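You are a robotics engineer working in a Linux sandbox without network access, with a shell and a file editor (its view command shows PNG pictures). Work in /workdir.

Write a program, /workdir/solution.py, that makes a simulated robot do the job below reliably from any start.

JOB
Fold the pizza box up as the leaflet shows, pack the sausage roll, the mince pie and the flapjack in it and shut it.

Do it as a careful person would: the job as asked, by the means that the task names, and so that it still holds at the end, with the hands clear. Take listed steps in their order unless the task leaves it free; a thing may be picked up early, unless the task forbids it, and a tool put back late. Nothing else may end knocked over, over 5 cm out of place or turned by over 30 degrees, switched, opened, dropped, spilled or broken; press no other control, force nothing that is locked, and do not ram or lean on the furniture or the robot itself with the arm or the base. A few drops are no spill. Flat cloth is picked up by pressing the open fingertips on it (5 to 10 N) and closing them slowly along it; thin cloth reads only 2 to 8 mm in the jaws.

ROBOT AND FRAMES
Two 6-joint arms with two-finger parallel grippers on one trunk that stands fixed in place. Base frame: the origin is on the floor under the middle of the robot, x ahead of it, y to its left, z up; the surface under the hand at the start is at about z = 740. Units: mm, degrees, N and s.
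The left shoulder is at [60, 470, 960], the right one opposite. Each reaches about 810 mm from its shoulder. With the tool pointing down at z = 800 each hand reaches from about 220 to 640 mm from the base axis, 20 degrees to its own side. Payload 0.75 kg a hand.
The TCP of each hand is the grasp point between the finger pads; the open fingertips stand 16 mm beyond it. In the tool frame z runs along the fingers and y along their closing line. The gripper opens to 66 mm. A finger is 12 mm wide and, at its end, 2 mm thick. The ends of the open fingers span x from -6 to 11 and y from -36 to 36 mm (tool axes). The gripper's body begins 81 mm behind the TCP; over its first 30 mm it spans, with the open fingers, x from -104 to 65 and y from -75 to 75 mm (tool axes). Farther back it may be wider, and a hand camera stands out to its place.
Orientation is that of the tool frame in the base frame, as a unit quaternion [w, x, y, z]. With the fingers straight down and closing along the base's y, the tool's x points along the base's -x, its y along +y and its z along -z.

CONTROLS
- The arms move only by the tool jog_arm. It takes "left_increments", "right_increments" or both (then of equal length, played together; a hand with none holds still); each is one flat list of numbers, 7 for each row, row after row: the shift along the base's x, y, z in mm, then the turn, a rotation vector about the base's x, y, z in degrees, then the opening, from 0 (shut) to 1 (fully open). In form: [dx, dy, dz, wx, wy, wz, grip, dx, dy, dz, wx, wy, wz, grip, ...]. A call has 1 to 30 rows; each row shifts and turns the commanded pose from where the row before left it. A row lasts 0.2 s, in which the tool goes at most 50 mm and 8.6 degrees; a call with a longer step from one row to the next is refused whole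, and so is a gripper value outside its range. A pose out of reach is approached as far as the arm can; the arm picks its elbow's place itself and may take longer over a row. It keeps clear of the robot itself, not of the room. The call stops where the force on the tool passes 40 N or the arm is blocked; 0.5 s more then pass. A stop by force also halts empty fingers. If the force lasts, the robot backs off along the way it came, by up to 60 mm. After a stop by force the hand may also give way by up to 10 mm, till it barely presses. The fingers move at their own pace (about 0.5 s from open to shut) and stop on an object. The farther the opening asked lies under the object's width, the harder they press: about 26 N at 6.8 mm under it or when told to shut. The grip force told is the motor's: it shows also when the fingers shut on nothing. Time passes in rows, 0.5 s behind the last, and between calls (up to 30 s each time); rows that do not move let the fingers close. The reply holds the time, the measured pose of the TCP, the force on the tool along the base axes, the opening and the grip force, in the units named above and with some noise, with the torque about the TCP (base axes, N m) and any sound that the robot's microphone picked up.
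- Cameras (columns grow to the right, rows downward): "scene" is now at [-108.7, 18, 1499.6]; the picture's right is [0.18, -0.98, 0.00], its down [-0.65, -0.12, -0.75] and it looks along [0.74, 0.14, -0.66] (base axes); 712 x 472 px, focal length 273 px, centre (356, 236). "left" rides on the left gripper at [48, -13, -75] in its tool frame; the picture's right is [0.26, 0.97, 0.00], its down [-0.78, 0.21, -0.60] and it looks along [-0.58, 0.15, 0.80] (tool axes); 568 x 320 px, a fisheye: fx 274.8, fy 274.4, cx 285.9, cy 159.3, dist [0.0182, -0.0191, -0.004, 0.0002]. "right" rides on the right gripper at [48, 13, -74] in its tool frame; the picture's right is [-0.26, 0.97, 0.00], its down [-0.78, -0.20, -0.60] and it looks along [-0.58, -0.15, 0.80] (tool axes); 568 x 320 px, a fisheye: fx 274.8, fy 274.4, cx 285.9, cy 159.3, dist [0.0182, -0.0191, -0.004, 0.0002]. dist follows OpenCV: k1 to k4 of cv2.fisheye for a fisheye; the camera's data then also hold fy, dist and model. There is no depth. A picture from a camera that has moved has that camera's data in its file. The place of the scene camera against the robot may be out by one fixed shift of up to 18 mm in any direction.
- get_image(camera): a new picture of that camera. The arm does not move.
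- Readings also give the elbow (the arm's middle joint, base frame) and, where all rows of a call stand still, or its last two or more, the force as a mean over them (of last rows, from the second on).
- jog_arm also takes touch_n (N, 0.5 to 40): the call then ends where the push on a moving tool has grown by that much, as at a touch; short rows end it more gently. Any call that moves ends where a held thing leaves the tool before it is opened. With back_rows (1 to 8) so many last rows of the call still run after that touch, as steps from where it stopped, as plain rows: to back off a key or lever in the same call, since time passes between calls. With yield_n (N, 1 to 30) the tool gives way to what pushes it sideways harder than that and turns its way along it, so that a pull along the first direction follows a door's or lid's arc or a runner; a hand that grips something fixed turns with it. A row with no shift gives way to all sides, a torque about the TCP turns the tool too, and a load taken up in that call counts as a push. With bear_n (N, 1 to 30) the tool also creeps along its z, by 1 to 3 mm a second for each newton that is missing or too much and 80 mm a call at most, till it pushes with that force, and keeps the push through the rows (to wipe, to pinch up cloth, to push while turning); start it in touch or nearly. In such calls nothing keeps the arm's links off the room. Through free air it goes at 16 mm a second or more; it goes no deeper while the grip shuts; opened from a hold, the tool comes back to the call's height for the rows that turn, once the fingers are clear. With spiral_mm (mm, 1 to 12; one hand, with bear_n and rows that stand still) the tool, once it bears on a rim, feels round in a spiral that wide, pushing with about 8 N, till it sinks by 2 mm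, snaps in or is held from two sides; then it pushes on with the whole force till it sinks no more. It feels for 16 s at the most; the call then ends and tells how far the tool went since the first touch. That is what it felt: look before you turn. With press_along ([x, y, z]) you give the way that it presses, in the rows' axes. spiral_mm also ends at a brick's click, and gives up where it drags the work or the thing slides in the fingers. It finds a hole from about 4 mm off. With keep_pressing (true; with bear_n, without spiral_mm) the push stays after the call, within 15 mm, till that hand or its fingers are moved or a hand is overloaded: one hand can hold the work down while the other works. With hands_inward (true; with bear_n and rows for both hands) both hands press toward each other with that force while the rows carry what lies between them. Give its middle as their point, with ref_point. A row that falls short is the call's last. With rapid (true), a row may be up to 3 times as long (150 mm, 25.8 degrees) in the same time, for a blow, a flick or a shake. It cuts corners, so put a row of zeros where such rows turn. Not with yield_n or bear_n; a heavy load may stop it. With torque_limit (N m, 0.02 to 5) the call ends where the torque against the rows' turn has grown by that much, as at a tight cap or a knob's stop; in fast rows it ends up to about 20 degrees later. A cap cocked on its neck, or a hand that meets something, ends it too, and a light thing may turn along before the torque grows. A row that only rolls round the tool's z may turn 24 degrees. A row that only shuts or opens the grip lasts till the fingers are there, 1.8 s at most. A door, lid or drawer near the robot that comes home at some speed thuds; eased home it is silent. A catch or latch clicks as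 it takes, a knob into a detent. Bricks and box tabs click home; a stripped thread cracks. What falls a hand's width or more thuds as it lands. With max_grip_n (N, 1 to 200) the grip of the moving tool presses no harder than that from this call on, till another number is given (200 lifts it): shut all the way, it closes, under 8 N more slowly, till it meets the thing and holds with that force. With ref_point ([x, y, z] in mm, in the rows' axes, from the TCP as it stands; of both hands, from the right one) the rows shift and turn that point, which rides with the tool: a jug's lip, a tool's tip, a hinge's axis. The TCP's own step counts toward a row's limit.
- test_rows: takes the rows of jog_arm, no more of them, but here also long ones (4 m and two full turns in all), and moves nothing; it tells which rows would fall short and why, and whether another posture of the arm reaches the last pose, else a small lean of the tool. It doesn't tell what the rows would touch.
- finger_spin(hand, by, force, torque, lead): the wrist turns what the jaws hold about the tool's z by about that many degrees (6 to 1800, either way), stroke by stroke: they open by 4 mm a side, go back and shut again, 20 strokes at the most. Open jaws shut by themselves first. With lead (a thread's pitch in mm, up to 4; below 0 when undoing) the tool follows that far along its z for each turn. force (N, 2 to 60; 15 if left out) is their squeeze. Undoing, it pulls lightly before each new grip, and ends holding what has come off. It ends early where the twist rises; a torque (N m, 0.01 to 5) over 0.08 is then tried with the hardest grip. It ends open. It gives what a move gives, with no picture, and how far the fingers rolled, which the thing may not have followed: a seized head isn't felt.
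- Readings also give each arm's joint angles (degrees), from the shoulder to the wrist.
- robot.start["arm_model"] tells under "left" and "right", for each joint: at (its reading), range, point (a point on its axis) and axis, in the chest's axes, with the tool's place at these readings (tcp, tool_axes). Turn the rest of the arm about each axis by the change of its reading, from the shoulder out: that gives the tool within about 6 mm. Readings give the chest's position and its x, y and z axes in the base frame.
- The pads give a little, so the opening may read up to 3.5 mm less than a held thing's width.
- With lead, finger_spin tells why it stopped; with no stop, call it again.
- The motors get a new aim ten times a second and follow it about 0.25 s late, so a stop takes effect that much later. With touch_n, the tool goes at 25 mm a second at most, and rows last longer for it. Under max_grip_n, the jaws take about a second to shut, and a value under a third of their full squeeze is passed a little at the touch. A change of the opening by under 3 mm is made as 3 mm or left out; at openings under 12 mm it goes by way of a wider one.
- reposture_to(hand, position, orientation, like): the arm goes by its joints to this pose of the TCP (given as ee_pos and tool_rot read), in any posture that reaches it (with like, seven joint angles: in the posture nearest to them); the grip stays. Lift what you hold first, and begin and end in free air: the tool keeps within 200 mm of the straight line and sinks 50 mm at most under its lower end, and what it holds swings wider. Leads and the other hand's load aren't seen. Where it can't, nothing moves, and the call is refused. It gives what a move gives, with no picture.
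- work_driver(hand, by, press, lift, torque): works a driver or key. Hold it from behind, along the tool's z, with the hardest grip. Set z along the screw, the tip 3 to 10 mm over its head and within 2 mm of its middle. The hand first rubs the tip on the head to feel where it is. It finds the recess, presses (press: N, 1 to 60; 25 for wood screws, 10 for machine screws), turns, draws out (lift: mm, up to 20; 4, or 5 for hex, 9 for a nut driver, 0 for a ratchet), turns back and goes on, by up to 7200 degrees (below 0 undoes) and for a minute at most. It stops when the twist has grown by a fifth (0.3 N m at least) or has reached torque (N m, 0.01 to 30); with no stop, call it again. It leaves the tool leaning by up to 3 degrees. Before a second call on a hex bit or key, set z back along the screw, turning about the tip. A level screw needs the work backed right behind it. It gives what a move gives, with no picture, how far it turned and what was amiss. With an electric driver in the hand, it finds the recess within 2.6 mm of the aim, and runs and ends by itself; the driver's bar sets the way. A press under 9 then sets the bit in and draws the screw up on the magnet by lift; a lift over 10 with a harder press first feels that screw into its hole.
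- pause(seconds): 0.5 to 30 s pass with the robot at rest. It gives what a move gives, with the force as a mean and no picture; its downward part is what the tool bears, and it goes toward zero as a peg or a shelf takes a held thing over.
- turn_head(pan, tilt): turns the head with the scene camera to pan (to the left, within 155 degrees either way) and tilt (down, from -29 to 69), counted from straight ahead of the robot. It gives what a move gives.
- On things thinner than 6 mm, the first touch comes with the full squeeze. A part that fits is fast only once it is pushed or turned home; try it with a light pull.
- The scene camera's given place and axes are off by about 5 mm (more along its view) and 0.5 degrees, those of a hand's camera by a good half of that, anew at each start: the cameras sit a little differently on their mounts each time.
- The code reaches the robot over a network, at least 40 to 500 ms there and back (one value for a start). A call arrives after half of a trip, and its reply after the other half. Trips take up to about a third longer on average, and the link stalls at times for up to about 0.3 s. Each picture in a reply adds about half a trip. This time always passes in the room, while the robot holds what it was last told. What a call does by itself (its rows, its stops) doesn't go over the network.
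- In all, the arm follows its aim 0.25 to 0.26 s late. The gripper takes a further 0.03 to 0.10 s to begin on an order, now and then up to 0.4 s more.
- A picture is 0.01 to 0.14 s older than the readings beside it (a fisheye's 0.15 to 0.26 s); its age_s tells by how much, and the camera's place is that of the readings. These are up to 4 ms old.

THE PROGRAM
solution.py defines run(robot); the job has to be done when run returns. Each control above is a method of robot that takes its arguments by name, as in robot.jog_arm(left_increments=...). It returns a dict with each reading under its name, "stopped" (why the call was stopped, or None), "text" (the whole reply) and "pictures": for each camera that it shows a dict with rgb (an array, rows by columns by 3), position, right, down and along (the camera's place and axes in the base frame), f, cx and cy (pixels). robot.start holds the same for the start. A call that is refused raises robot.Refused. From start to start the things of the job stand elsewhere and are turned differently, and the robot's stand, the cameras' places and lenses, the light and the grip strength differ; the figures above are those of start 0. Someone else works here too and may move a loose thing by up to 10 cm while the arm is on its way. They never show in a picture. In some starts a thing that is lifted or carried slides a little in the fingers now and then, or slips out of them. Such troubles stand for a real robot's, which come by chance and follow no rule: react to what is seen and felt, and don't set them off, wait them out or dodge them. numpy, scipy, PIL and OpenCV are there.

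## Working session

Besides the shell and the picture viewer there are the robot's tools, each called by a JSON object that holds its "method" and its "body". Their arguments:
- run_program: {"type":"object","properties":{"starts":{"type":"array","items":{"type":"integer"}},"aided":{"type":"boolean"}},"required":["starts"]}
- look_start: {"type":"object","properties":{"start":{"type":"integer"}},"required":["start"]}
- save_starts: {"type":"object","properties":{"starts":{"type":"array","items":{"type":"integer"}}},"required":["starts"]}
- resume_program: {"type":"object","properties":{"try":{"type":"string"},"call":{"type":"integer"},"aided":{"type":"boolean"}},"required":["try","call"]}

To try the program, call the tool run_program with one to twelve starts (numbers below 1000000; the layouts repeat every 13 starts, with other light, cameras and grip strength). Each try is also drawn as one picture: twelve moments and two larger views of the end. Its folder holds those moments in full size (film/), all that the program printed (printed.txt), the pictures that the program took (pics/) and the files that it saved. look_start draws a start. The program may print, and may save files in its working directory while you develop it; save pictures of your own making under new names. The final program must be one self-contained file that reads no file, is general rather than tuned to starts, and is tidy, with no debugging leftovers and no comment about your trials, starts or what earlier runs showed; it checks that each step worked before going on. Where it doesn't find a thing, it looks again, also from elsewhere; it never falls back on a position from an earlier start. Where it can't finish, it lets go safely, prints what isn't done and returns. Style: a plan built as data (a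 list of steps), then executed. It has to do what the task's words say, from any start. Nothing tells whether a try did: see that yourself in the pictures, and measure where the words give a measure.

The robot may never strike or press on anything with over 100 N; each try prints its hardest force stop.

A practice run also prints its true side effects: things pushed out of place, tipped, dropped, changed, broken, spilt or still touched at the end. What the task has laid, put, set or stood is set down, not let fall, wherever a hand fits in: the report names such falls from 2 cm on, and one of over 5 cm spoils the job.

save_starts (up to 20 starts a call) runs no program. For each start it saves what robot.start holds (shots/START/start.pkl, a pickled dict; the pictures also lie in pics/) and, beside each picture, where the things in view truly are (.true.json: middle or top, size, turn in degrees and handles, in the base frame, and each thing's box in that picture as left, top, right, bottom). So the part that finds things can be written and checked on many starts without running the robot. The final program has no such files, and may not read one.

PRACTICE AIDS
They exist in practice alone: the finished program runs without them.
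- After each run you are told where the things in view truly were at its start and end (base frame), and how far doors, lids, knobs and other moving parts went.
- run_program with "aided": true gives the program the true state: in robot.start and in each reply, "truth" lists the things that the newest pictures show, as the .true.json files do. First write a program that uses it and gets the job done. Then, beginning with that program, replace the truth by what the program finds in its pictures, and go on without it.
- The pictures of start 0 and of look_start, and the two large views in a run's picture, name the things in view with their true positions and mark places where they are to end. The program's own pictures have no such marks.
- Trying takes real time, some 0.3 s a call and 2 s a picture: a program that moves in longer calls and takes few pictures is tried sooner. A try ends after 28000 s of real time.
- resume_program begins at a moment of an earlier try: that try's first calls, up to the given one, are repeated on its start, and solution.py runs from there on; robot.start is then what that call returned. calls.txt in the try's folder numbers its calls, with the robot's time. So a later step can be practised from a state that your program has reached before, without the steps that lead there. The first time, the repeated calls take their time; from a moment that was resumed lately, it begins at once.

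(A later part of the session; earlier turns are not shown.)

```bash
cd /workdir; ls; ls dev; wc -l dev/*.py; cat dev/core.py
```

```text
dev
pics
runs
shots
solution.py
start0
cal1.py
cal4.pkl
core.py
core_old.py
core_v1.py
dv.py
fit0.py
geo_truth.py
ident.py
ident2.py
kid.py
kid2.py
lg.py
lib0.py
mk.sh
mont.py
prim.py
zoom.py
   36 dev/cal1.py
  158 dev/core.py
  142 dev/core_old.py
  164 dev/core_v1.py
   28 dev/dv.py
   78 dev/fit0.py
   23 dev/geo_truth.py
   10 dev/ident.py
   19 dev/ident2.py
   28 dev/kid.py
   19 dev/kid2.py
   12 dev/lg.py
   26 dev/lib0.py
   19 dev/mont.py
  199 dev/prim.py
    8 dev/zoom.py
  969 total
import numpy as np, pickle, cv2
from scipy.spatial.transform import Rotation as Rot
np.set_printoptions(precision=1,suppress=True,linewidth=170)
HANDS=('left','right')
X,Y,Z=np.eye(3)
SHOULDER={'left':np.array([60.,470,960]),'right':np.array([60.,-470,960])}
SIGN={'left':-1,'right':1}
QLO=np.array([-175,-104,2,-175,-105,-175.]);QHI=np.array([175,70,178,175,126,175.])
def vec(*a): return np.array(a,float)
def unit(a): a=np.asarray(a,float); return a/np.linalg.norm(a)
def rot(axis,deg): return Rot.from_rotvec(unit(axis)*np.radians(deg)).as_matrix()
def rotvec(R): return np.degrees(Rot.from_matrix(R).as_rotvec())
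def from_rotvec(w): return Rot.from_rotvec(np.radians(w)).as_matrix()
def q2R(q): return Rot.from_quat([q[1],q[2],q[3],q[0]]).as_matrix()
def tool(heading,lean=0,roll=0,spin=0):
    "fingers down, camera looking toward heading; lean tips the fingers toward heading, roll toward its left"
    return rot(Z,heading)@rot(X,roll)@rot(Y,-lean)@np.diag([-1.,1,-1])@rot(Z,spin)
def chain(h,q):
    s=SIGN[h];p=SHOULDER[h].copy();R=np.eye(3);P=[];A=[]
    for a,ax,off in zip(q,(s*Z,Y,Y,s*Z,Y,s*Z),((0,0,0),(59.55,0,300),(0,0,200),(0,0,100),(0,0,104.7),(0,0,95.05))):
        P.append(p);A.append(R@ax);R=R@rot(ax,a);p=p+R@np.array(off)
    return p,R,np.array(P),np.array(A)
def fk(h,q): return chain(h,q)[:2]
def jac(h,q):
    p,R,P,A=chain(h,q);return np.vstack([np.cross(A,p-P).T,A.T])
def ik(h,p,R,near=None):
    s=SIGN[h];w=p-199.75*R[:,2]-SHOULDER[h];a1=np.arctan2(w[1],w[0]);r=np.hypot(w[0],w[1]);D=np.hypot(r,w[2])
    L1=np.hypot(59.55,300);L2=300;off=np.arctan2(59.55,300)
    if D>L1+L2: return None
    e=np.arccos((D*D-L1*L1-L2*L2)/(2*L1*L2));q2=np.arctan2(r,w[2])-np.arctan2(L2*np.sin(e),L1+L2*np.cos(e))-off;q3=e+off
    M=(rot(Z,np.degrees(a1))@rot(Y,np.degrees(q2+q3))).T@R
    b=np.arccos(np.clip(M[2,2],-1,1));a=np.arctan2(M[1,2],M[0,2]);c=np.arctan2(M[2,1],-M[2,0])
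    sols=[np.degrees([s*a1,q2,q3,s*a,b,s*c]),np.degrees([s*a1,q2,q3,s*(a+np.pi),-b,s*(c+np.pi)])]
    sols=[(x+180)%360-180 for x in sols]
    if near is None: return sols[0]
    return min(sols,key=lambda x:np.abs(x-near).sum())
def joints(r,h): return np.delete(np.array(r[h+'_joint angles'],float),2)
def pose(r,h): return np.array(r[h+'_ee_pos'],float),q2R(r[h+'_tool_rot'])

import re
MASS=(0,.8,.4,.3,.2,.6)
def gravity(h,q):
    p,R,P,A=chain(h,q);mid=np.vstack([(P[:-1]+P[1:])/2,P[5]])
    return np.array([sum(A[j]@np.cross(mid[k]-P[j],-9.81e-3*MASS[k]*Z) for k in range(j,6)) for j in range(6)])
def lag(h,q,way):
    g=gravity(h,q);sag=vec(0,.17,.16,0,0,0)*g;fr=vec(.17,0,0,.17,.2,.15)+vec(0,.12,.12,0,0,0)*np.abs(g)
    return sag-way*fr
OFF={'left':vec(0.7,2.7,-3.8,-4,3.2,1.7),'right':vec(-1.9,0.6,-1.3,2.4,3.1,-0.7)}
GIVE=vec(.7,.19,.2,.7,.6,.7)
class P:
    "waypoint in the box frame: middle of the fingertips, tool axes, opening in mm, push in N, least rows"
    def __init__(s,tip=None,R=None,w=None,F=None,n=1): s.tip,s.R,s.w,s.F,s.n=tip,R,w,F,n
class Arm:
    def __init__(s,h,r):
        s.h=h;s.off=OFF[h].copy();s.way=np.zeros(6);s.w=r[h+'_width'];s.F=np.zeros(3);s.fix=np.zeros(3)
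        s.read(r);s.resync()
    def resync(s):
        s.turn=s.q.copy();s.way*=0;s.cmd=fk(s.h,s.q-lag(s.h,s.q,s.way));s.aim=s.true();s.F=np.zeros(3)
    def read(s,r):
        j=joints(r,s.h);q=ik(s.h,*pose(r,s.h),j);s.q=j if q is None else q
    def true(s):
        p,R=fk(s.h,s.q+s.off);return p+16*R[:,2]+s.fix,R
    def command(s,tip,R,F):
        q=ik(s.h,tip-s.fix-16*R[:,2],R,s.turn+s.off)
        if q is None: raise SystemExit('UNREACHABLE %s %s'%(s.h,tip))
        _,_,Pj,A=chain(s.h,q);push=GIVE*(np.cross(A,tip-Pj)@F)/1000
        q=q-s.off;d=q-s.turn;mv=np.abs(d)>.08
        s.turn[mv]=q[mv];s.way[mv]=np.sign(d[mv])
        qc=q-lag(s.h,q,s.way)+push
        if (qc<QLO).any() or (qc>QHI).any(): print('  JOINT LIMIT',s.h,qc)
        return fk(s.h,qc)
class Bot:
    def __init__(s,robot):
        s.r=robot;s.last=robot.start;s.log=[];s.pics={};s.n=0;s.truth={}
        s.arm={h:Arm(h,s.last) for h in HANDS}
        s.note(s.last,'start',{});s.refresh()
    def note(s,r,name,kw):
        for t in r.get('truth',[]): s.truth[t['name']]=dict(t,t=s.n)
        s.log.append(dict(name=name,kw=kw,r=r,cmd={h:a.cmd for h,a in s.arm.items()},aim={h:a.aim for h,a in s.arm.items()}))
    def call(s,name,**kw):
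        r=getattr(s.r,name)(**kw);s.n+=1
        if 'left_ee_pos' in r:
            s.last=r
            for a in s.arm.values(): a.read(r)
        s.note(r,name,kw);return r
    def pic(s,cam,name=None):
        r=s.call('get_image',camera=cam);p=dict(r['pictures'][cam]);p['read']={k:v for k,v in s.last.items() if k not in('pictures','truth','text')};p['cam']=cam;p['truth']=dict(s.truth)
        s.pics['%03d_%s'%(s.n,name or cam)]=p;return p
    def sync(s,h,tip,R):
        a=s.arm[h];a.aim=(s.c+s.B@vec(*tip),s.B@R);a.F=np.zeros(3);a.cmd=a.command(*a.aim,a.F);q=Rot.from_matrix(a.cmd[1]).as_quat()
        s.call('reposture_to',hand=h,position=[float(x) for x in a.cmd[0]],orientation=[float(x) for x in (q[3],*q[:3])])
    def refresh(s):
        c,th=s.boxnow();s.c=vec(*c[:2],740);s.th=th;s.B=rot(Z,s.th)
    def boxnow(s):
        b=s.truth['pizza box'];c=vec(*b['centre']);y=b['yaw']%360-180
        for t in s.truth.values():
            if t['t']==b['t'] and t['name'] in('pizza box front wall','pizza box back wall'):
                y2=np.degrees(np.arctan2(t['axis'][1],t['axis'][0]));y=(y+y+((y2-y+90)%180-90))/2;break
        return c,y
    def rows(s,h,path,step,astep):
        a=s.arm[h];p0,R0=a.aim;w0=a.w;F0=a.F;out=[]
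        for wp in path:
            if wp.tip is not None and wp.tip[2]<0: raise SystemExit('BELOW TABLE %s'%(wp.tip,))
            R=R0 if wp.R is None else s.B@wp.R;p=p0 if wp.tip is None else s.c+s.B@vec(*wp.tip);w=w0 if wp.w is None else wp.w;F=F0 if wp.F is None else s.B@vec(*wp.F)
            t=rotvec(R@R0.T);d=p-p0
            n=max(wp.n,int(np.ceil(max((np.linalg.norm(d)+3*np.linalg.norm(F-F0))/step,np.linalg.norm(t)/astep))))
            for k in np.arange(1,n+1)/n: out.append((p0+d*k,from_rotvec(t*k)@R0,F0+(F-F0)*k,w0+(w-w0)*k))
            p0,R0,w0,F0=p,R,w,F
        return out
    def go(s,left=None,right=None,step=30,astep=6,tag=None,**kw):
        paths={h:s.rows(h,p if isinstance(p,list) else [p],step,astep) for h,p in (('left',left),('right',right)) if p is not None}
        n=max(map(len,paths.values()));stopped=None
        for h in paths: paths[h]+=[paths[h][-1]]*(n-len(paths[h]))
        for i in range(0,n,30):
            args={}
            for h,path in paths.items():
                a=s.arm[h];flat=[]
                for p,R,F,w in path[i:i+30]:
                    c=a.command(p,R,F);flat+=[*(c[0]-a.cmd[0]),*rotvec(c[1]@a.cmd[1].T),min(1,max(0,w/66))];a.cmd=c;a.aim=(p,R);a.w=w;a.F=F
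                args[h+'_increments']=[float(x) for x in flat]
            r=s.call('jog_arm',**args,**kw);stopped=r['stopped']
            extra=[l for l in r['text'].split('\n') if not l.startswith(('t:','left_','right_','chest','head pan','left joints allow','right joints allow','stops so far')) and l.strip()]
            if extra and 'as much as was asked' not in extra[0]: print('  #%d'%s.n,' / '.join(extra)[:300])
            if stopped or any('short' in e for e in extra):
                for h in paths: s.arm[h].resync()
                break
        if tag is not None:
            for h in paths: s.show(h,tag)
        return stopped
    def tip(s,h):
        p,R=s.arm[h].true();return s.B.T@(p-s.c),s.B.T@R
    def aim(s,h):
        p,R=s.arm[h].aim;return s.B.T@(p-s.c),s.B.T@R
    def show(s,h,tag=''):
        t,R=s.tip(h);r=s.last
        print('#%d'%s.n,tag,h[0],t,'e',t-s.aim(h)[0],'F',(s.B.T@vec(*r[h+'_force'])).round().astype(int),'w',r[h+'_width'],r[h+'_grasp_force'],s.angles())
    def now(s,name): return s.truth['pizza box '+name]['now']
    def angles(s):
        b=s.truth['pizza box'];t=b['t'];c,y=s.boxnow();d=s.B.T@(c-s.c)
        return 'box %.0f,%.0f,%.0f %+.0f° t%s '%(*d,y-s.th,b.get('tilt'))+' '.join('%s=%.0f'%(''.join(w[0] for w in n[10:].split()),v['now']) for n,v in sorted(s.truth.items()) if 'now' in v and v['t']==t and abs(v['now'])>=1)
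    def land(s,h,tip,R,w=None,F=6,tag=None):
        tip=vec(*tip);a=s.arm[h]
        s.go(**{h:[P(tip+40*Z,R,w,O),P(tip+8*Z,n=2),P(tip,n=2),P(F=(0,0,-F),n=2)]},tag=tag)
        dz=tip[2]-s.tip(h)[0][2];a.fix[2]+=dz;a.turn=ik(h,a.aim[0]-a.fix-16*a.aim[1][:,2],a.aim[1],a.turn+a.off)-a.off
        return dz
    def save(s):
        for e in s.log: e['r']={k:v for k,v in e['r'].items() if k!='pictures'}
        pickle.dump(dict(log=s.log,pics=s.pics),open('out.pkl','wb'))
O=(0,0,0)
def at(tip,R,toward,w=66):
    "middle of the fingertips when the finger on the side toward is at tip"
    return vec(*tip)-np.sign(R[:,1]@toward)*w/2*R[:,1]
def cs(a): return np.cos(np.radians(a)),np.sin(np.radians(a))
def run(robot):
    b=Bot(robot)
    try: exp(b)
    except SystemExit as e: print('EXIT',e)
    finally: b.save()
```

```bash
cd /workdir; cat dev/prim.py; cat dev/mk.sh
```

```text
def drag(b,h,u,v,R,d):
    b.land(h,(u,v,6),R,20,12);d=vec(*d,0)
    b.go(**{h:[P(F=unit(d)*6-12*Z,n=2),P(vec(u,v,6)+d,n=6),P(F=(0,0,-12),n=2),P(F=O,n=2),P(vec(u,v,80)+d)]});b.refresh()
def share(b,h,out):
    F=vec(*b.last[h+'_force']);T=vec(*b.last[h+'_ft_torque'])-np.cross(.016*b.arm[h].true()[1][:,2],F)
    return -T@np.cross(b.B@out,Z)/(.033*max(F[2],10))
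def low(R): return 6*abs(R[2,0])
def crack(b,h,edge,out,R0,N=16,top=35):
    "edge: point on the flap's edge; out: outward direction; R: level tool with the closing line along out"
    ax=np.cross(out,Z);r=-4.5;mid=vec(*edge)-out*28+Z*(2.5+low(R0))
    b.land(h,mid,rot(ax,r)@R0,66,12);b.go(**{h:P(F=(0,0,-22),n=2)});sh=[share(b,h,out)]
    while sh[-1]<.6 and r<3:
        r+=.7;b.go(**{h:P(R=rot(ax,r)@R0)});sh.append(share(b,h,out))
    R=rot(ax,r)@R0;print('level',r,np.round(sh,1))
    b.go(**{h:[P(mid-out*3,w=40,F=(0,0,-24)),P(n=4)]},max_grip_n=N,tag='pinch')
    w=b.last[h+'_width'];piv=mid-out*33
    b.go(**{h:[P(piv+rot(ax,a)@out*w/2,rot(ax,a)@R) for a in range(5,top+1,5)]},tag='roll')
    b.go(**{h:[P(w=66,F=(0,0,-8),n=2),P(F=O,n=2),P(mid+out*10+60*Z,R)]},max_grip_n=200);print(b.angles());b.refresh()
def side(b,s,holds=1):
    h='right';v=-45;out=s*X;name='left side' if s>0 else 'right side'
    for _ in range(3):
        if b.now(name)<8: crack(b,h,(s*126.4,v,0),out,tool(90,10 if s<0 else 25))
    b.land('left',(-s*20,55,6),tool(-80,40),20,20)
    nrm=lambda a:-out*cs(a)[1]+Z*cs(a)[0];R=tool(90,15 if s<0 else 30,18*s)
    def arc(a,r,f=0): return P(at(out*(81.4+r*cs(a)[0])+vec(0,v,1.5+r*cs(a)[1])-2*nrm(a),R,out),R,66,f*nrm(a))
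    T=lambda r,z:at(out*(81.4+r)+vec(0,v,z+low(R)),R,out)
    print('dz',b.land(h,T(54,0),R,66,5))
    b.go(right=[P(F=O),P(T(54,4),n=2),P(T(44,4),n=2),P(T(31,5),n=2)],tag='under')
    A=np.arange(17,151,7);f=lambda a:min(1,(a-10)/35)*8
    b.go(right=[arc(a,30,f(a)) for a in A],left=[P(F=(s*f(a)*cs(a)[1]*.8,0,-20)) for a in A],tag='crease')
    for _ in range(holds): b.call('pause',seconds=30);print(b.angles())
    A=np.arange(140,50,-10);g=lambda a:max(0,7-(150-a)/9)
    b.go(right=[arc(a,30,g(a)) for a in A]+[arc(55,40),arc(75,110)],left=[P(F=(s*g(a)*cs(a)[1]*.8,0,-20)) for a in A]+[P(F=O,n=2),P((0,120,110))]);print('   back',b.angles());b.refresh()
def home(b):
    b.sync('right',(-20,-200,180),tool(80,10));b.sync('left',(0,200,180),tool(-80,30))
def check(b,h,tip,R):
    "print the joint solution for a box-frame pose"
    Rw=b.B@R;q=ik(h,b.c+b.B@vec(*tip)-16*Rw[:,2],Rw);return q
def sweep(b,h,p,out,R,L,hold_h,hold_tip,hold_R,top=150,holds=1,r=None,F=8,start=17,tag='crease'):
    "p: point of the hinge; L: width of the flap"
    p=vec(*p);r=r or L-15
    b.land(hold_h,hold_tip,hold_R,20,20)
    nrm=lambda a:-out*cs(a)[1]+Z*cs(a)[0]
    def arc(a,r,f=0): return P(at(p+r*(out*cs(a)[0]+Z*cs(a)[1])+1.5*Z-2*nrm(a),R,out),R,66,f*nrm(a))
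    T=lambda r,z:at(p+out*r+Z*(z+low(R)),R,out)
    b.land(h,T(L+9,0),R,66,5)
    b.go(**{h:[P(F=O),P(T(L+9,4),n=2),P(T(L-1,4),n=2),P(T(r+1,5),n=2)]},tag='under')
    A=np.arange(start,top+1,7);f=lambda a:min(1,(a-10)/35)*F
    b.go(**{h:[arc(a,r,f(a)) for a in A],hold_h:[P(F=out*f(a)*cs(a)[1]*.8-20*Z) for a in A]},tag=tag)
    for _ in range(holds): b.call('pause',seconds=30)
    print(b.angles())
    A=np.arange(top-10,50,-10);g=lambda a:max(0,(F-1)*(1-(top-a)/63))
    b.go(**{h:[arc(a,r,g(a)) for a in A]+[arc(55,L-5),arc(75,110)],hold_h:[P(F=out*g(a)*cs(a)[1]*.8-20*Z) for a in A]+[P(F=O,n=2),P(vec(*hold_tip)+100*Z-hold_R[:,2]*30)]});print('   back',b.angles());b.refresh()
def tilt(b,hg,tip,R,hp,ptip,Rp,p,out,top=45,F=3):
    tip=vec(*tip);p=vec(*p)+1.5*Z;k=np.cross(out,Z)
    b.go(**{hg:[P(tip+70*Z,R,44,O),P(tip,n=3)]})
    if hp: b.land(hp,ptip,Rp,4,22)
    b.go(**{hg:[P(w=0),P(n=3)]},tag='grip')
    wp=lambda a,f:P(p+rot(k,-a)@(tip-p),rot(k,-a)@R,0,rot(k,-a)@Z*f)
    b.go(**{hg:[wp(a,F*min(1,a/15)) for a in range(5,top+1,5)]},tag='tilt')
    b.go(**{hg:[wp(a,0) for a in range(top-5,-1,-5)]+[P(w=44),P(n=2),P(tip+80*Z)]})
    if hp: b.go(**{hp:[P(F=O,n=2),P(vec(*ptip)+100*Z-Rp[:,2]*30)]})
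    print('   back',b.angles());b.refresh()
def other(h): return 'left' if h=='right' else 'right'
def hold(b,h,u,v,F=20):
    R=tool(-80,40) if h=='left' else tool(80,35)
    b.land(h,(u,v,6),R,20,F);b.held=(h,vec(u,v,6),R)
def unhold(b):
    h,tip,R=b.held;b.go(**{h:[P(F=O,n=2),P(tip+100*Z-R[:,2]*40)]})
def ear(b,s,e,holds=1,N=20):
    "s: side (+1 far), e: end (+1 front)"
    h='left' if e>0 else 'right';R=tool(-90*e,19);inn=-s*X;out=e*Y;p0=vec(s*82.5,e*83.2,0)
    def W(p,q,z=20,f=O,w=66): return P(at(p0+inn*p+out*q+z*Z,R,inn,w),R,w,f)
    b.go(**{h:[W(-28,28,75),W(-28,28)]},tag='beside')
    b.go(**{h:[W(0,28,f=inn*2),W(18,24,f=inn*1.5-out)]},step=12,tag='60')
    b.go(**{h:[W(30,10,f=-out*2),W(32,-10,f=-out*2),W(33,-27,f=-out-inn)]},step=12,tag='140')
    b.go(**{h:[P(w=0,F=O),P(n=4)]},max_grip_n=N,tag='pinch')
    for _ in range(holds): b.call('pause',seconds=30)
    b.go(**{h:[P(w=66),P(n=2),W(33,-27,85)]},max_grip_n=200,tag='off')
def ear(b,s,e,holds=1,N=20):
    "s: side (+1 far), e: end (+1 front)"
    h='left' if e>0 else 'right';R=tool(-90*e,22);R1=tool(-90*e,22,-15*s*e);inn=-s*X;out=e*Y;p0=vec(s*82.5,e*83.2,0);r=42 if e>0 else 38
    def W(p,q,z=14,f=O,w=66): return P(at(p0+inn*p+out*q+z*Z,R,inn,w),R,w,f)
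    def V(p,q,z=10,f=O,w=40): return P(at(p0+inn*p+out*q+z*Z,R1,-inn,w),R1,w,f)
    def arc(a,f):
        c,sn=cs(a);k=2+5*abs(sn);return V(r*sn-k*c,r*c+k*sn,f=(inn*c-out*sn)*f)
    b.go(**{h:[V(-24,r,75),V(-24,r)]},tag='beside')
    b.go(**{h:[arc(a,2) for a in range(-10,61,10)]},step=12,tag='60')
    b.go(**{h:[arc(a,2) for a in range(70,126,11)]},step=12,tag='125')
    b.go(**{h:[arc(a,0) for a in (100,80,60)]+[V(30,55),V(30,55,65),W(34,58,65),W(34,58)]},tag='again')
    b.go(**{h:[W(34,25,f=-out),W(34,0,f=-out*2),W(34,-24,f=-out-inn)]},step=12,tag='140')
    b.go(**{h:[P(w=0,F=O),P(n=4)]},max_grip_n=N,tag='pinch')
    for _ in range(holds): b.call('pause',seconds=30)
    b.go(**{h:[P(w=66),P(n=2),W(34,-14),W(34,10,85)]},max_grip_n=200,tag='off')
def ear(b,s,e,holds=1,top=122):
    "s: side (+1 far), e: end (+1 front)"
    h='left' if e>0 else 'right';R1=tool(-90*e,25 if s<0 else 32,-12*s*e);inn=-s*X;out=e*Y;p0=vec(s*82.5,e*83.2,0);r=42 if e>0 else 38
    def V(p,q,z=10,f=O,w=40): return P(at(p0+inn*p+out*q+z*Z,R1,-inn,w),R1,w,f)
    def arc(a,f):
        c,sn=cs(a);k=2+5*abs(sn);return V(r*sn-k*c,r*c+k*sn,f=(inn*c-out*sn)*f)
    b.go(**{h:[V(-24,r+10,62),V(-24,r)]+[arc(a,2) for a in list(range(-10,111,10))+[top]]},step=20,tag='ear')
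    for _ in range(holds): b.call('pause',seconds=30)
    b.go(**{h:[arc(a,0) for a in (100,80,60)]+[V(30,55),V(30,55,62),V(-25,-15,62),V(-25,-15,30),V(-8,-15,30),V(2,-15,30,inn*1.5),P(n=2)]},step=20,tag='tap')
    b.go(**{h:[V(-20,-15,30),V(-20,5,70)]},tag='off')
def front1(b):
    tilt(b,'right',(-82,-45,20),tool(90,30),'left',(0,84,5),tool(-70,30),(0,86.6,0),Y,40)
    h='left';R=tool(0,10,-18);p=vec(0,86.6,0);out=Y;r=80;L=95
    hold(b,'right',0,-30)
    nrm=lambda a:-out*cs(a)[1]+Z*cs(a)[0]
    def arc(a,r,f=0): return P(at(p+r*(out*cs(a)[0]+Z*cs(a)[1])+1.5*Z-2*nrm(a),R,out),R,66,f*nrm(a))
    b.go(left=[P(arc(0,L+15).tip+70*Z,R,66),arc(4,L+15),arc(6,r+4)],tag='under')
    b.go(left=[arc(a,r,min(3,a/15)) for a in range(10,96,5)],tag='up')
    b.go(left=[arc(a,r) for a in (80,65,50,40)]+[arc(40,L+15),arc(60,L+40)],tag='off')
def front2(b):
    def A(v,z,roll,w,f=O):
        R=tool(0,10,roll);return P(at((0,v,z),R,-Y,w),R,w,f)
    def E(a,f=0): c,s=cs(a);return A(86.6+95*c+5,1.5+95*s-15,-25,50,vec(0,-s,c)*f)
    def C(c,roll,w,f=7):
        co,si=cs(c);hc,hs=cs(c/2);return A(86.6-6.6*hs-28*si+2.5*co,46.6+6.6*hc+28*co+2.5*si,roll,w,-f*vec(0,co,si))
    b.go(left=[A(185,110,-25,50),A(175,50,-25,50)]+[E(a,2.5) for a in range(45,91,5)],tag='90')
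    b.go(left=[C(c,-25,50,min(7,3+c/8)) for c in range(0,46,9)],tag='c45')
    b.go(left=[C(c,-25,46) for c in range(54,91,9)],tag='c90');b.pic('right')
    b.go(left=[C(100,-20,44),C(110,-12,42),C(120,-5,38),C(130,0,34,4)],tag='c130')
    b.go(left=[P((0,83.3,22),tool(0,10),0,O,n=4),P(n=3)],tag='pinch');b.pic('right')
    b.go(left=[P(w=44),P(n=2),P((0,90,110))],tag='off')
def front2(b,fw,c0):
    def G(fw,c,roll,w,f=O,r=28,back=0):
        d=lambda a:vec(0,*cs(a));H=vec(0,86.6,1.5)+45.1*d(fw)+6.6*d(fw+c*.6);n=d(fw+c-90)
        tip=H+r*d(fw+c)+2.5*n if fw+c>=96 else H+43*d(fw+c)+vec(0,5,-15)
        R=tool(0,10,roll);return P(at(tip+back*n,R,-Y,w),R,w,-f*n if np.isscalar(f) else f)
    s=G(fw,c0,-25,50,back=20)
    b.go(left=[P(s.tip+50*Z,s.R,50),s]+[G(a,c0,-25,50,2.5) for a in np.linspace(fw,90,9)],tag='90')
    b.go(left=[G(90,c,-25,50-c/22,min(7,3+c/8)) for c in np.arange(c0,95,9)],tag='c90')
    b.go(left=[G(90,100,-20,44,7),G(90,110,-12,42,7),G(90,120,-5,38,7),G(90,130,0,36,(0,0,-8))],tag='c130')
    b.go(left=[P((0,76,18),tool(0,10),30,(0,0,-8),n=3),P((0,78,14),w=26,F=(0,0,-5),n=3)],tag='low')
    b.go(left=[P((0,80,12),tool(0,10),0,O,n=4),P(n=3)],tag='pinch')
    b.go(left=P(n=10),tag='wait')
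    for r in (-5,-10,-15,0,8,0): b.go(left=[P(R=tool(0,10,r),n=3)],tag='roll%d'%r)
    b.pic('right')
    b.go(left=[P(w=44,F=O),P(n=2),P((0,85,110))],tag='off')
def hold(b,h,u,v,F=20,lean=None,w=20):
    R=tool(-80,lean or 40) if h=='left' else tool(80,lean or 35)
    b.land(h,(u,v,6),R,w,F);b.held=(h,vec(u,v,6),R)
def dd(a): c,s=cs(a);return vec(0,-c,s)
def nn(a): c,s=cs(a);return vec(0,s,c)
BACK=vec(0,-86.6,1.5)
def frame(z,y): return np.c_[np.cross(y,z),y,z]
def raise_lid(b,holds=1):
    R=tool(0,10,25);out=-Y
    def arc(a,r,f=0): return P(at(BACK+r*dd(a)-2*nn(a),R,out),R,66,f*nn(a))
    a0=b.now('back wall')
    if a0<7: raise SystemExit('lid not up')
    b.go(right=[P(arc(0,265).tip+90*Z,R,66),arc(a0-6,265),arc(a0-5,236)],tag='under')
    b.go(right=[arc(a,222,1) for a in range(15,96,5)],tag='up')
    for _ in range(holds): b.call('pause',seconds=30)
    b.go(right=[arc(a,222) for a in (85,75,65,55,45,35)]+[arc(35,275),arc(50,290)],tag='off')
def wing_pose(s,bw,psi,phi,g=15,along=120,r=22):
    H=BACK+45.1*dd(bw);e=s*X*cs(phi)[0]+nn(psi)*cs(phi)[1];m=-s*X*cs(phi)[1]+nn(psi)*cs(phi)[0]
    z=-cs(g)[0]*dd(psi)-cs(g)[1]*e;R=frame(z,m)
    if R[:,0]@e>0: R=frame(z,-m)
    return H+along*dd(psi)+s*77*X+r*e,R
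def wing(b,s,top=110,holds=0):
    bw=b.now('back wall');psi=bw+b.now('lid');W=lambda phi,w,back=0:(lambda p,R:P(p-back*R[:,2],R,w,O))(*wing_pose(s,bw,psi,phi))
    b.go(right=[W(60,66,80),W(40,66,60),W(40,66)],tag='at');b.go(right=[P(w=0),P(n=2)],tag='grip')
    b.go(right=[W(a,0) for a in range(50,top+1,10)],tag='turn')
    for _ in range(holds): b.call('pause',seconds=30)
    b.go(right=[W(a,0) for a in (top-15,top-30,60)]+[P(w=40),P(n=2),W(60,40,70)],tag='off')
def flap_pose(bw,psi,phi,lean=20,r=14):
    return BACK+45.1*dd(bw)+162.3*dd(psi)+r*dd(psi+phi),tool(0,lean,90-psi-phi)
def flap(b,top=110,holds=0):
    bw=b.now('back wall');psi=bw+b.now('lid');W=lambda phi,w,back=0,low=0:(lambda p,R:P(p-back*R[:,2],R,w,O))(*flap_pose(bw-low,psi-low,phi))
    b.go(right=[W(0,66,60),W(0,66)],tag='at');b.go(right=[P(w=0),P(n=2)],tag='grip')
    b.go(right=[W(a,0,0,a/8) for a in range(10,top+1,10)],tag='turn')
    for _ in range(holds): b.call('pause',seconds=30)
    b.go(right=[W(a,0) for a in (top-25,60)]+[P(w=40),P(n=2),W(60,40,70)],tag='off')
FRONT=vec(0,83.3,14);RF=tool(0,10)
def grip_front(b):
    b.go(left=[P(FRONT+70*Z,RF,40,O),P(FRONT),P(w=0),P(n=2),P(F=(0,0,-10),n=2)],tag='front')
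def free_front(b): b.go(left=[P(F=O),P(w=40),P(n=2),P(FRONT+90*Z)])
def raise_lid(b,holds=1):
    R=tool(0,10,25);out=-Y;p=vec(0,88,0)
    def arc(a,r,f=0): return P(at(BACK+r*dd(a)-2*nn(a),R,out),R,66,f*nn(a))
    Q=lambda a:P(p+rot(X,-a)@(FRONT-p),rot(X,-a)@RF,0,(0,0,-3),n=3)
    b.go(left=Q(12),right=[P(arc(0,280).tip+100*Z,R,66)],tag='tipped')
    b.go(right=[arc(7,275),arc(8,238)],tag='under')
    b.go(left=[Q(0),P(F=(0,0,-10))],right=[arc(8,232,0),P(n=3)],tag='lowered')
    b.go(right=[arc(a,222,1) for a in range(15,96,5)],tag='up')
    for _ in range(holds): b.call('pause',seconds=30)
    b.go(right=[arc(a,222) for a in (85,75,65,55,45,35)]+[arc(35,275),arc(50,290)],tag='off')
def ear(b,s,e,holds=1,top=130,F=3):
    "s: side (+1 far), e: end (+1 front)"
    h='left' if e>0 else 'right';R1=tool(-90*e,25 if s<0 else 32,-12*s*e);inn=-s*X;out=e*Y;p0=vec(s*82.5,e*83.2,0);r=42 if e>0 else 38
    def V(p,q,z=10,f=O,w=40): return P(at(p0+inn*p+out*q+z*Z,R1,-inn,w),R1,w,f)
    def arc(a,f):
        c,sn=cs(a);k=2+5*abs(sn);return V(r*sn-k*c,r*c+k*sn,f=(inn*c-out*sn)*f)
    b.go(**{h:[V(-24,r+10,62),V(-24,r)]+[arc(a,2) for a in range(-10,111,10)]+[arc(top,F)]},step=20,tag='ear')
    for _ in range(holds): b.call('pause',seconds=30);print('    ',b.angles())
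    b.go(**{h:[arc(a,0) for a in (110,100,90,80,70)]+[V(35,45),V(35,55,62)]},step=20,tag='off')
    if e>0: b.go(**{h:[V(-25,-25,62),V(-25,-25,30),V(-8,-25,30),V(2,-25,30,inn*1.5),P(n=2),V(-15,-25,30),V(-15,-25,70)]},step=20,tag='tap')
#!/bin/bash
cat /workdir/dev/core.py /workdir/dev/prim.py - > /workdir/solution.py
```

```bash
cd /workdir; cat runs/038_start4/printed.txt | cut -c1-260; tail -25 solution.py; ls runs/038_start4; ls runs/038_start4/film
```

```text
#3 front l [-0.5 82.8 14.9] e [-0.5 -0.5  0.9] F [-1  2 16] w 8.4 32.8 box -0,1,2 +0° t0 fw=90 iw=100 ls=89 rbe=-11 rfe=90 rs=89 wt=80
#4 ear r [-34.4 -59.3  15.1] e [-2.2  1.   1. ] F [-3 -6  5] w 39.6 0.1 box -0,1,1 -0° t0 fw=90 iw=100 lbe=-1 ls=89 rbe=-12 rfe=90 rs=89 wt=80
     box -0,1,1 -0° t0 fw=90 iw=100 lbe=-1 ls=89 rbe=-13 rfe=90 rs=89 wt=80
     box -0,1,1 -0° t0 fw=90 iw=100 lbe=-1 ls=89 rbe=-13 rfe=90 rs=89 wt=80
     box -0,1,1 -0° t0 fw=90 iw=100 lbe=-1 ls=89 rbe=-12 rfe=90 rs=89 wt=80
#8 off r [ -26.8 -137.7   65.4] e [ 1.2  0.5 -0.8] F [ 5  5 -5] w 39.6 0.1 box -0,1,2 -0° t0 fw=90 iw=100 lbe=-1 ls=89 rbe=-12 rfe=90 rs=89 wt=80
#9 ear r [ 35.8 -62.9  15.2] e [ 3.7 -2.7  1. ] F [-8 -7  3] w 39.6 0.0 box 2,1,2 +1° t0 fw=90 iw=100 lbe=153 llw=1 ls=89 rbe=-12 rfe=90 rs=89 wt=80
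     box 3,1,2 +1° t0 fw=90 iw=100 lbe=156 llw=1 ls=89 rbe=-12 rfe=90 rs=89 wt=81
     box 3,1,1 +1° t0 fw=90 iw=100 lbe=156 llw=1 ls=89 rbe=-12 rfe=90 rs=89 wt=81
     box 3,1,1 +1° t0 fw=90 iw=100 lbe=155 llw=1 ls=89 rbe=-12 rfe=90 rs=89 wt=81
#13 off r [  29.8 -138.    65.8] e [ 1.8  0.2 -0.4] F [ 9  5 -6] w 39.6 0.1 box 3,1,2 +1° t0 fw=90 iw=100 lbe=94 llw=1 ls=89 rbe=-12 rfe=90 rs=89 wt=81
MARK 14 [407. -56. 740.] -0.2864693488417416
#15 tipped l [-0.2 86.6 15.1] e [-0.2  0.3  0.4] F [ 7 -9 -3] w 8.4 32.9 box 1,4,19 +0° t11 fw=90 iw=100 lbe=94 llw=1 ls=89 rfe=90 rs=89 wt=81
#15 tipped r [   0.4 -336.2  113.9] e [0.4 0.5 0.5] F [1 1 2] w 66.0 0.0 box 1,4,19 +0° t11 fw=90 iw=100 lbe=94 llw=1 ls=89 rfe=90 rs=89 wt=81
#16 under r [  -0.9 -292.8   45.8] e [-0.9 -0.2 -0.7] F [-6 -2  4] w 66.0 0.1 box -0,5,19 +0° t11 fw=90 iw=100 lbe=94 llw=1 ls=89 l=-3 rfe=90 rs=89 wt=81
#17 lowered l [ 1.9 86.5 14.6] e [1.9 3.2 0.6] F [-7 11 14] w 8.4 32.9 box 4,5,1 +1° t0 fw=90 iw=100 lbe=94 llw=1 ls=89 l=5 rfe=90 rs=89 wt=81
#17 lowered r [   0.2 -289.6   45. ] e [ 0.2 -2.9 -0.7] F [-6 -3  3] w 66.0 0.0 box 4,5,1 +1° t0 fw=90 iw=100 lbe=94 llw=1 ls=89 l=5 rfe=90 rs=89 wt=81
#18 up r [ -0.3 -40.1 237.6] e [-0.3 -0.8  0.9] F [-6 -8 -2] w 66.0 0.0 box 4,4,2 +1° t0 fw=90 iw=100 lbe=94 llw=1 ls=89 l=30 lf=2 rfe=90 rs=89 wt=81
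#20 off r [   0.1 -245.5  236.2] e [ 0.1 -0.9 -0.1] F [ 0  0 -5] w 66.0 0.1 box 5,3,1 +1° t0 bw=33 fw=90 iw=100 lbe=94 ls=89 l=12 lf=2 rfe=90 rs=89 wt=81
MARK 21 [412. -53. 740.] 0.2864693488417416
#22 at r [  94.4 -198.9  121.2] e [0.5 0.7 0.6] F [2 0 3] w 66.0 0.1 box 0,0,1 +0° t0 bw=33 fw=90 iw=100 lbe=94 llw=1 ls=89 l=12 lf=2 rfe=90 rs=89 wt=81
#23 grip r [  94.6 -199.7  119.3] e [ 0.7 -0.1 -1.3] F [-3 -1  2] w 1.8 33.1 box -1,0,1 -0° t0 bw=33 fw=90 iw=100 lbe=94 llw=37 ls=89 l=12 lf=1 rfe=90 rs=89 wt=81
#24 turn r [  69.  -192.7  125.3] e [-0.4  2.3  0. ] F [ 9  4 -3] w 1.8 33.4 box -1,-1,1 -0° t0 bw=32 fw=90 iw=100 lbe=94 llw=107 ls=89 l=13 lf=1 rfe=90 rs=89 wt=81
#25 off r [  98.4 -234.9  182.6] e [ 1.4 -1.8 -0.3] F [ 2  0 -6] w 39.9 0.0 box -1,-1,1 -0° t0 bw=32 fw=90 iw=100 lbe=94 llw=54 ls=89 l=12 lf=1 rfe=90 rs=89 wt=81
#26 at r [ -94.  -202.2  120.5] e [-0.1 -1.7  0.7] F [-4 -3  2] w 63.9 0.0 box -1,-1,1 -0° t0 fw=90 iw=100 lbe=94 ls=89 l=12 lf=1 rbe=-12 rfe=90 rs=89 wt=81
#27 grip r [ -92.9 -199.8  120. ] e [1.  0.7 0.2] F [-2 -1  1] w 2.1 33.0 box -1,-1,1 +0° t0 fw=90 iw=100 lbe=94 ls=89 l=15 lf=1 rbe=-12 rfe=90 rlw=39 rs=89 wt=81
#28 turn r [ -68.5 -198.4  124.2] e [ 1.  -2.4 -0.2] F [-8 -4  3] w 1.8 32.8 box -1,-1,1 +0° t0 fw=90 iw=100 llw=53 ls=89 l=15 lf=1 rbe=-12 rfe=90 rlw=109 rs=89 wt=81
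#29 off r [ -96.8 -235.8  179.8] e [ 0.3 -1.3 -1.9] F [ 1  2 -6] w 39.9 0.1 box -1,-1,1 +0° t0 bw=28 fw=90 iw=100 lbe=94 ls=89 l=11 lf=1 rfe=90 rlw=54 rs=89 wt=81
#31 at r [  -1.4 -263.4  132.9] e [-1.4 -0.1 -1. ] F [-5  0  2] w 63.9 0.0 box -1,-1,1 +0° t0 fw=90 iw=100 lbe=94 llw=53 ls=89 l=11 lf=1 rfe=90 rlw=54 rs=89 wt=81
#32 grip r [  -0.5 -263.4  132.5] e [-0.5 -0.2 -1.4] F [-5 -1  3] w 1.8 33.7 box -1,-1,1 +0° t0 fw=90 iw=100 lbe=94 llw=53 ls=89 l=10 lf=2 rfe=90 rlw=54 rs=89 wt=81
#33 turn r [  -0.6 -270.2   90.7] e [-0.6 -3.2 -1.2] F [-4 -7  3] w 1.8 33.0 box -0,-1,1 +0° t0 fw=90 iw=100 lbe=94 llw=53 ls=89 l=11 lf=108 rfe=90 rlw=54 rs=89 wt=81
#34 off r [ -23.5 -239.8  202.5] e [ 0.4 -0.  -1.3] F [ 1  0 -5] w 39.9 0.1 box -0,-1,1 +1° t0 fw=90 iw=100 lbe=94 llw=53 ls=89 l=11 lf=55 rfe=90 rlw=54 rs=89 wt=81
MARK 36 [412. -53. 740.] 0.2864693488417416
    b.go(right=[arc(7,275),arc(8,238)],tag='under')
    b.go(left=[Q(0),P(F=(0,0,-10))],right=[arc(8,232,0),P(n=3)],tag='lowered')
    b.go(right=[arc(a,222,1) for a in range(15,96,5)],tag='up')
    for _ in range(holds): b.call('pause',seconds=30)
    b.go(right=[arc(a,222) for a in (85,75,65,55,45,35)]+[arc(35,275),arc(50,290)],tag='off')
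def ear(b,s,e,holds=1,top=130,F=3):
    "s: side (+1 far), e: end (+1 front)"
    h='left' if e>0 else 'right';R1=tool(-90*e,25 if s<0 else 32,-12*s*e);inn=-s*X;out=e*Y;p0=vec(s*82.5,e*83.2,0);r=42 if e>0 else 38
    def V(p,q,z=10,f=O,w=40): return P(at(p0+inn*p+out*q+z*Z,R1,-inn,w),R1,w,f)
    def arc(a,f):
        c,sn=cs(a);k=2+5*abs(sn);return V(r*sn-k*c,r*c+k*sn,f=(inn*c-out*sn)*f)
    b.go(**{h:[V(-24,r+10,62),V(-24,r)]+[arc(a,2) for a in range(-10,111,10)]+[arc(top,F)]},step=20,tag='ear')
    for _ in range(holds): b.call('pause',seconds=30);print('    ',b.angles())
    b.go(**{h:[arc(a,0) for a in (110,100,90,80,70)]+[V(35,45),V(35,55,62)]},step=20,tag='off')
    if e>0: b.go(**{h:[V(-25,-25,62),V(-25,-25,30),V(-8,-25,30),V(2,-25,30,inn*1.5),P(n=2),V(-15,-25,30),V(-15,-25,70)]},step=20,tag='tap')
def exp(b):
    b.sync('right',(-20,-200,150),tool(80,20));b.sync('left',(0,100,150),tool(0,10));b.refresh()
    grip_front(b)
    ear(b,-1,-1,3,135);ear(b,1,-1,3,135);b.go(right=P((0,-200,150),tool(0,10)));b.refresh()
    print('MARK',b.n,b.c,b.th)
    raise_lid(b);b.pic('scene');b.refresh()
    print('MARK',b.n,b.c,b.th)
    if b.now('back wall')<25: return
    wing(b,1);wing(b,-1);b.pic('scene');flap(b);b.pic('scene');free_front(b)
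    print('MARK',b.n,b.c,b.th)
calls.txt
film
film.png
out.pkl
pics
printed.txt
solution.py
00_433s.png
01_475s.png
02_505s.png
03_536s.png
04_575s.png
05_606s.png
06_639s.png
07_683s.png
08_687s.png
09_713s.png
10_729s.png
11_731s.png
```

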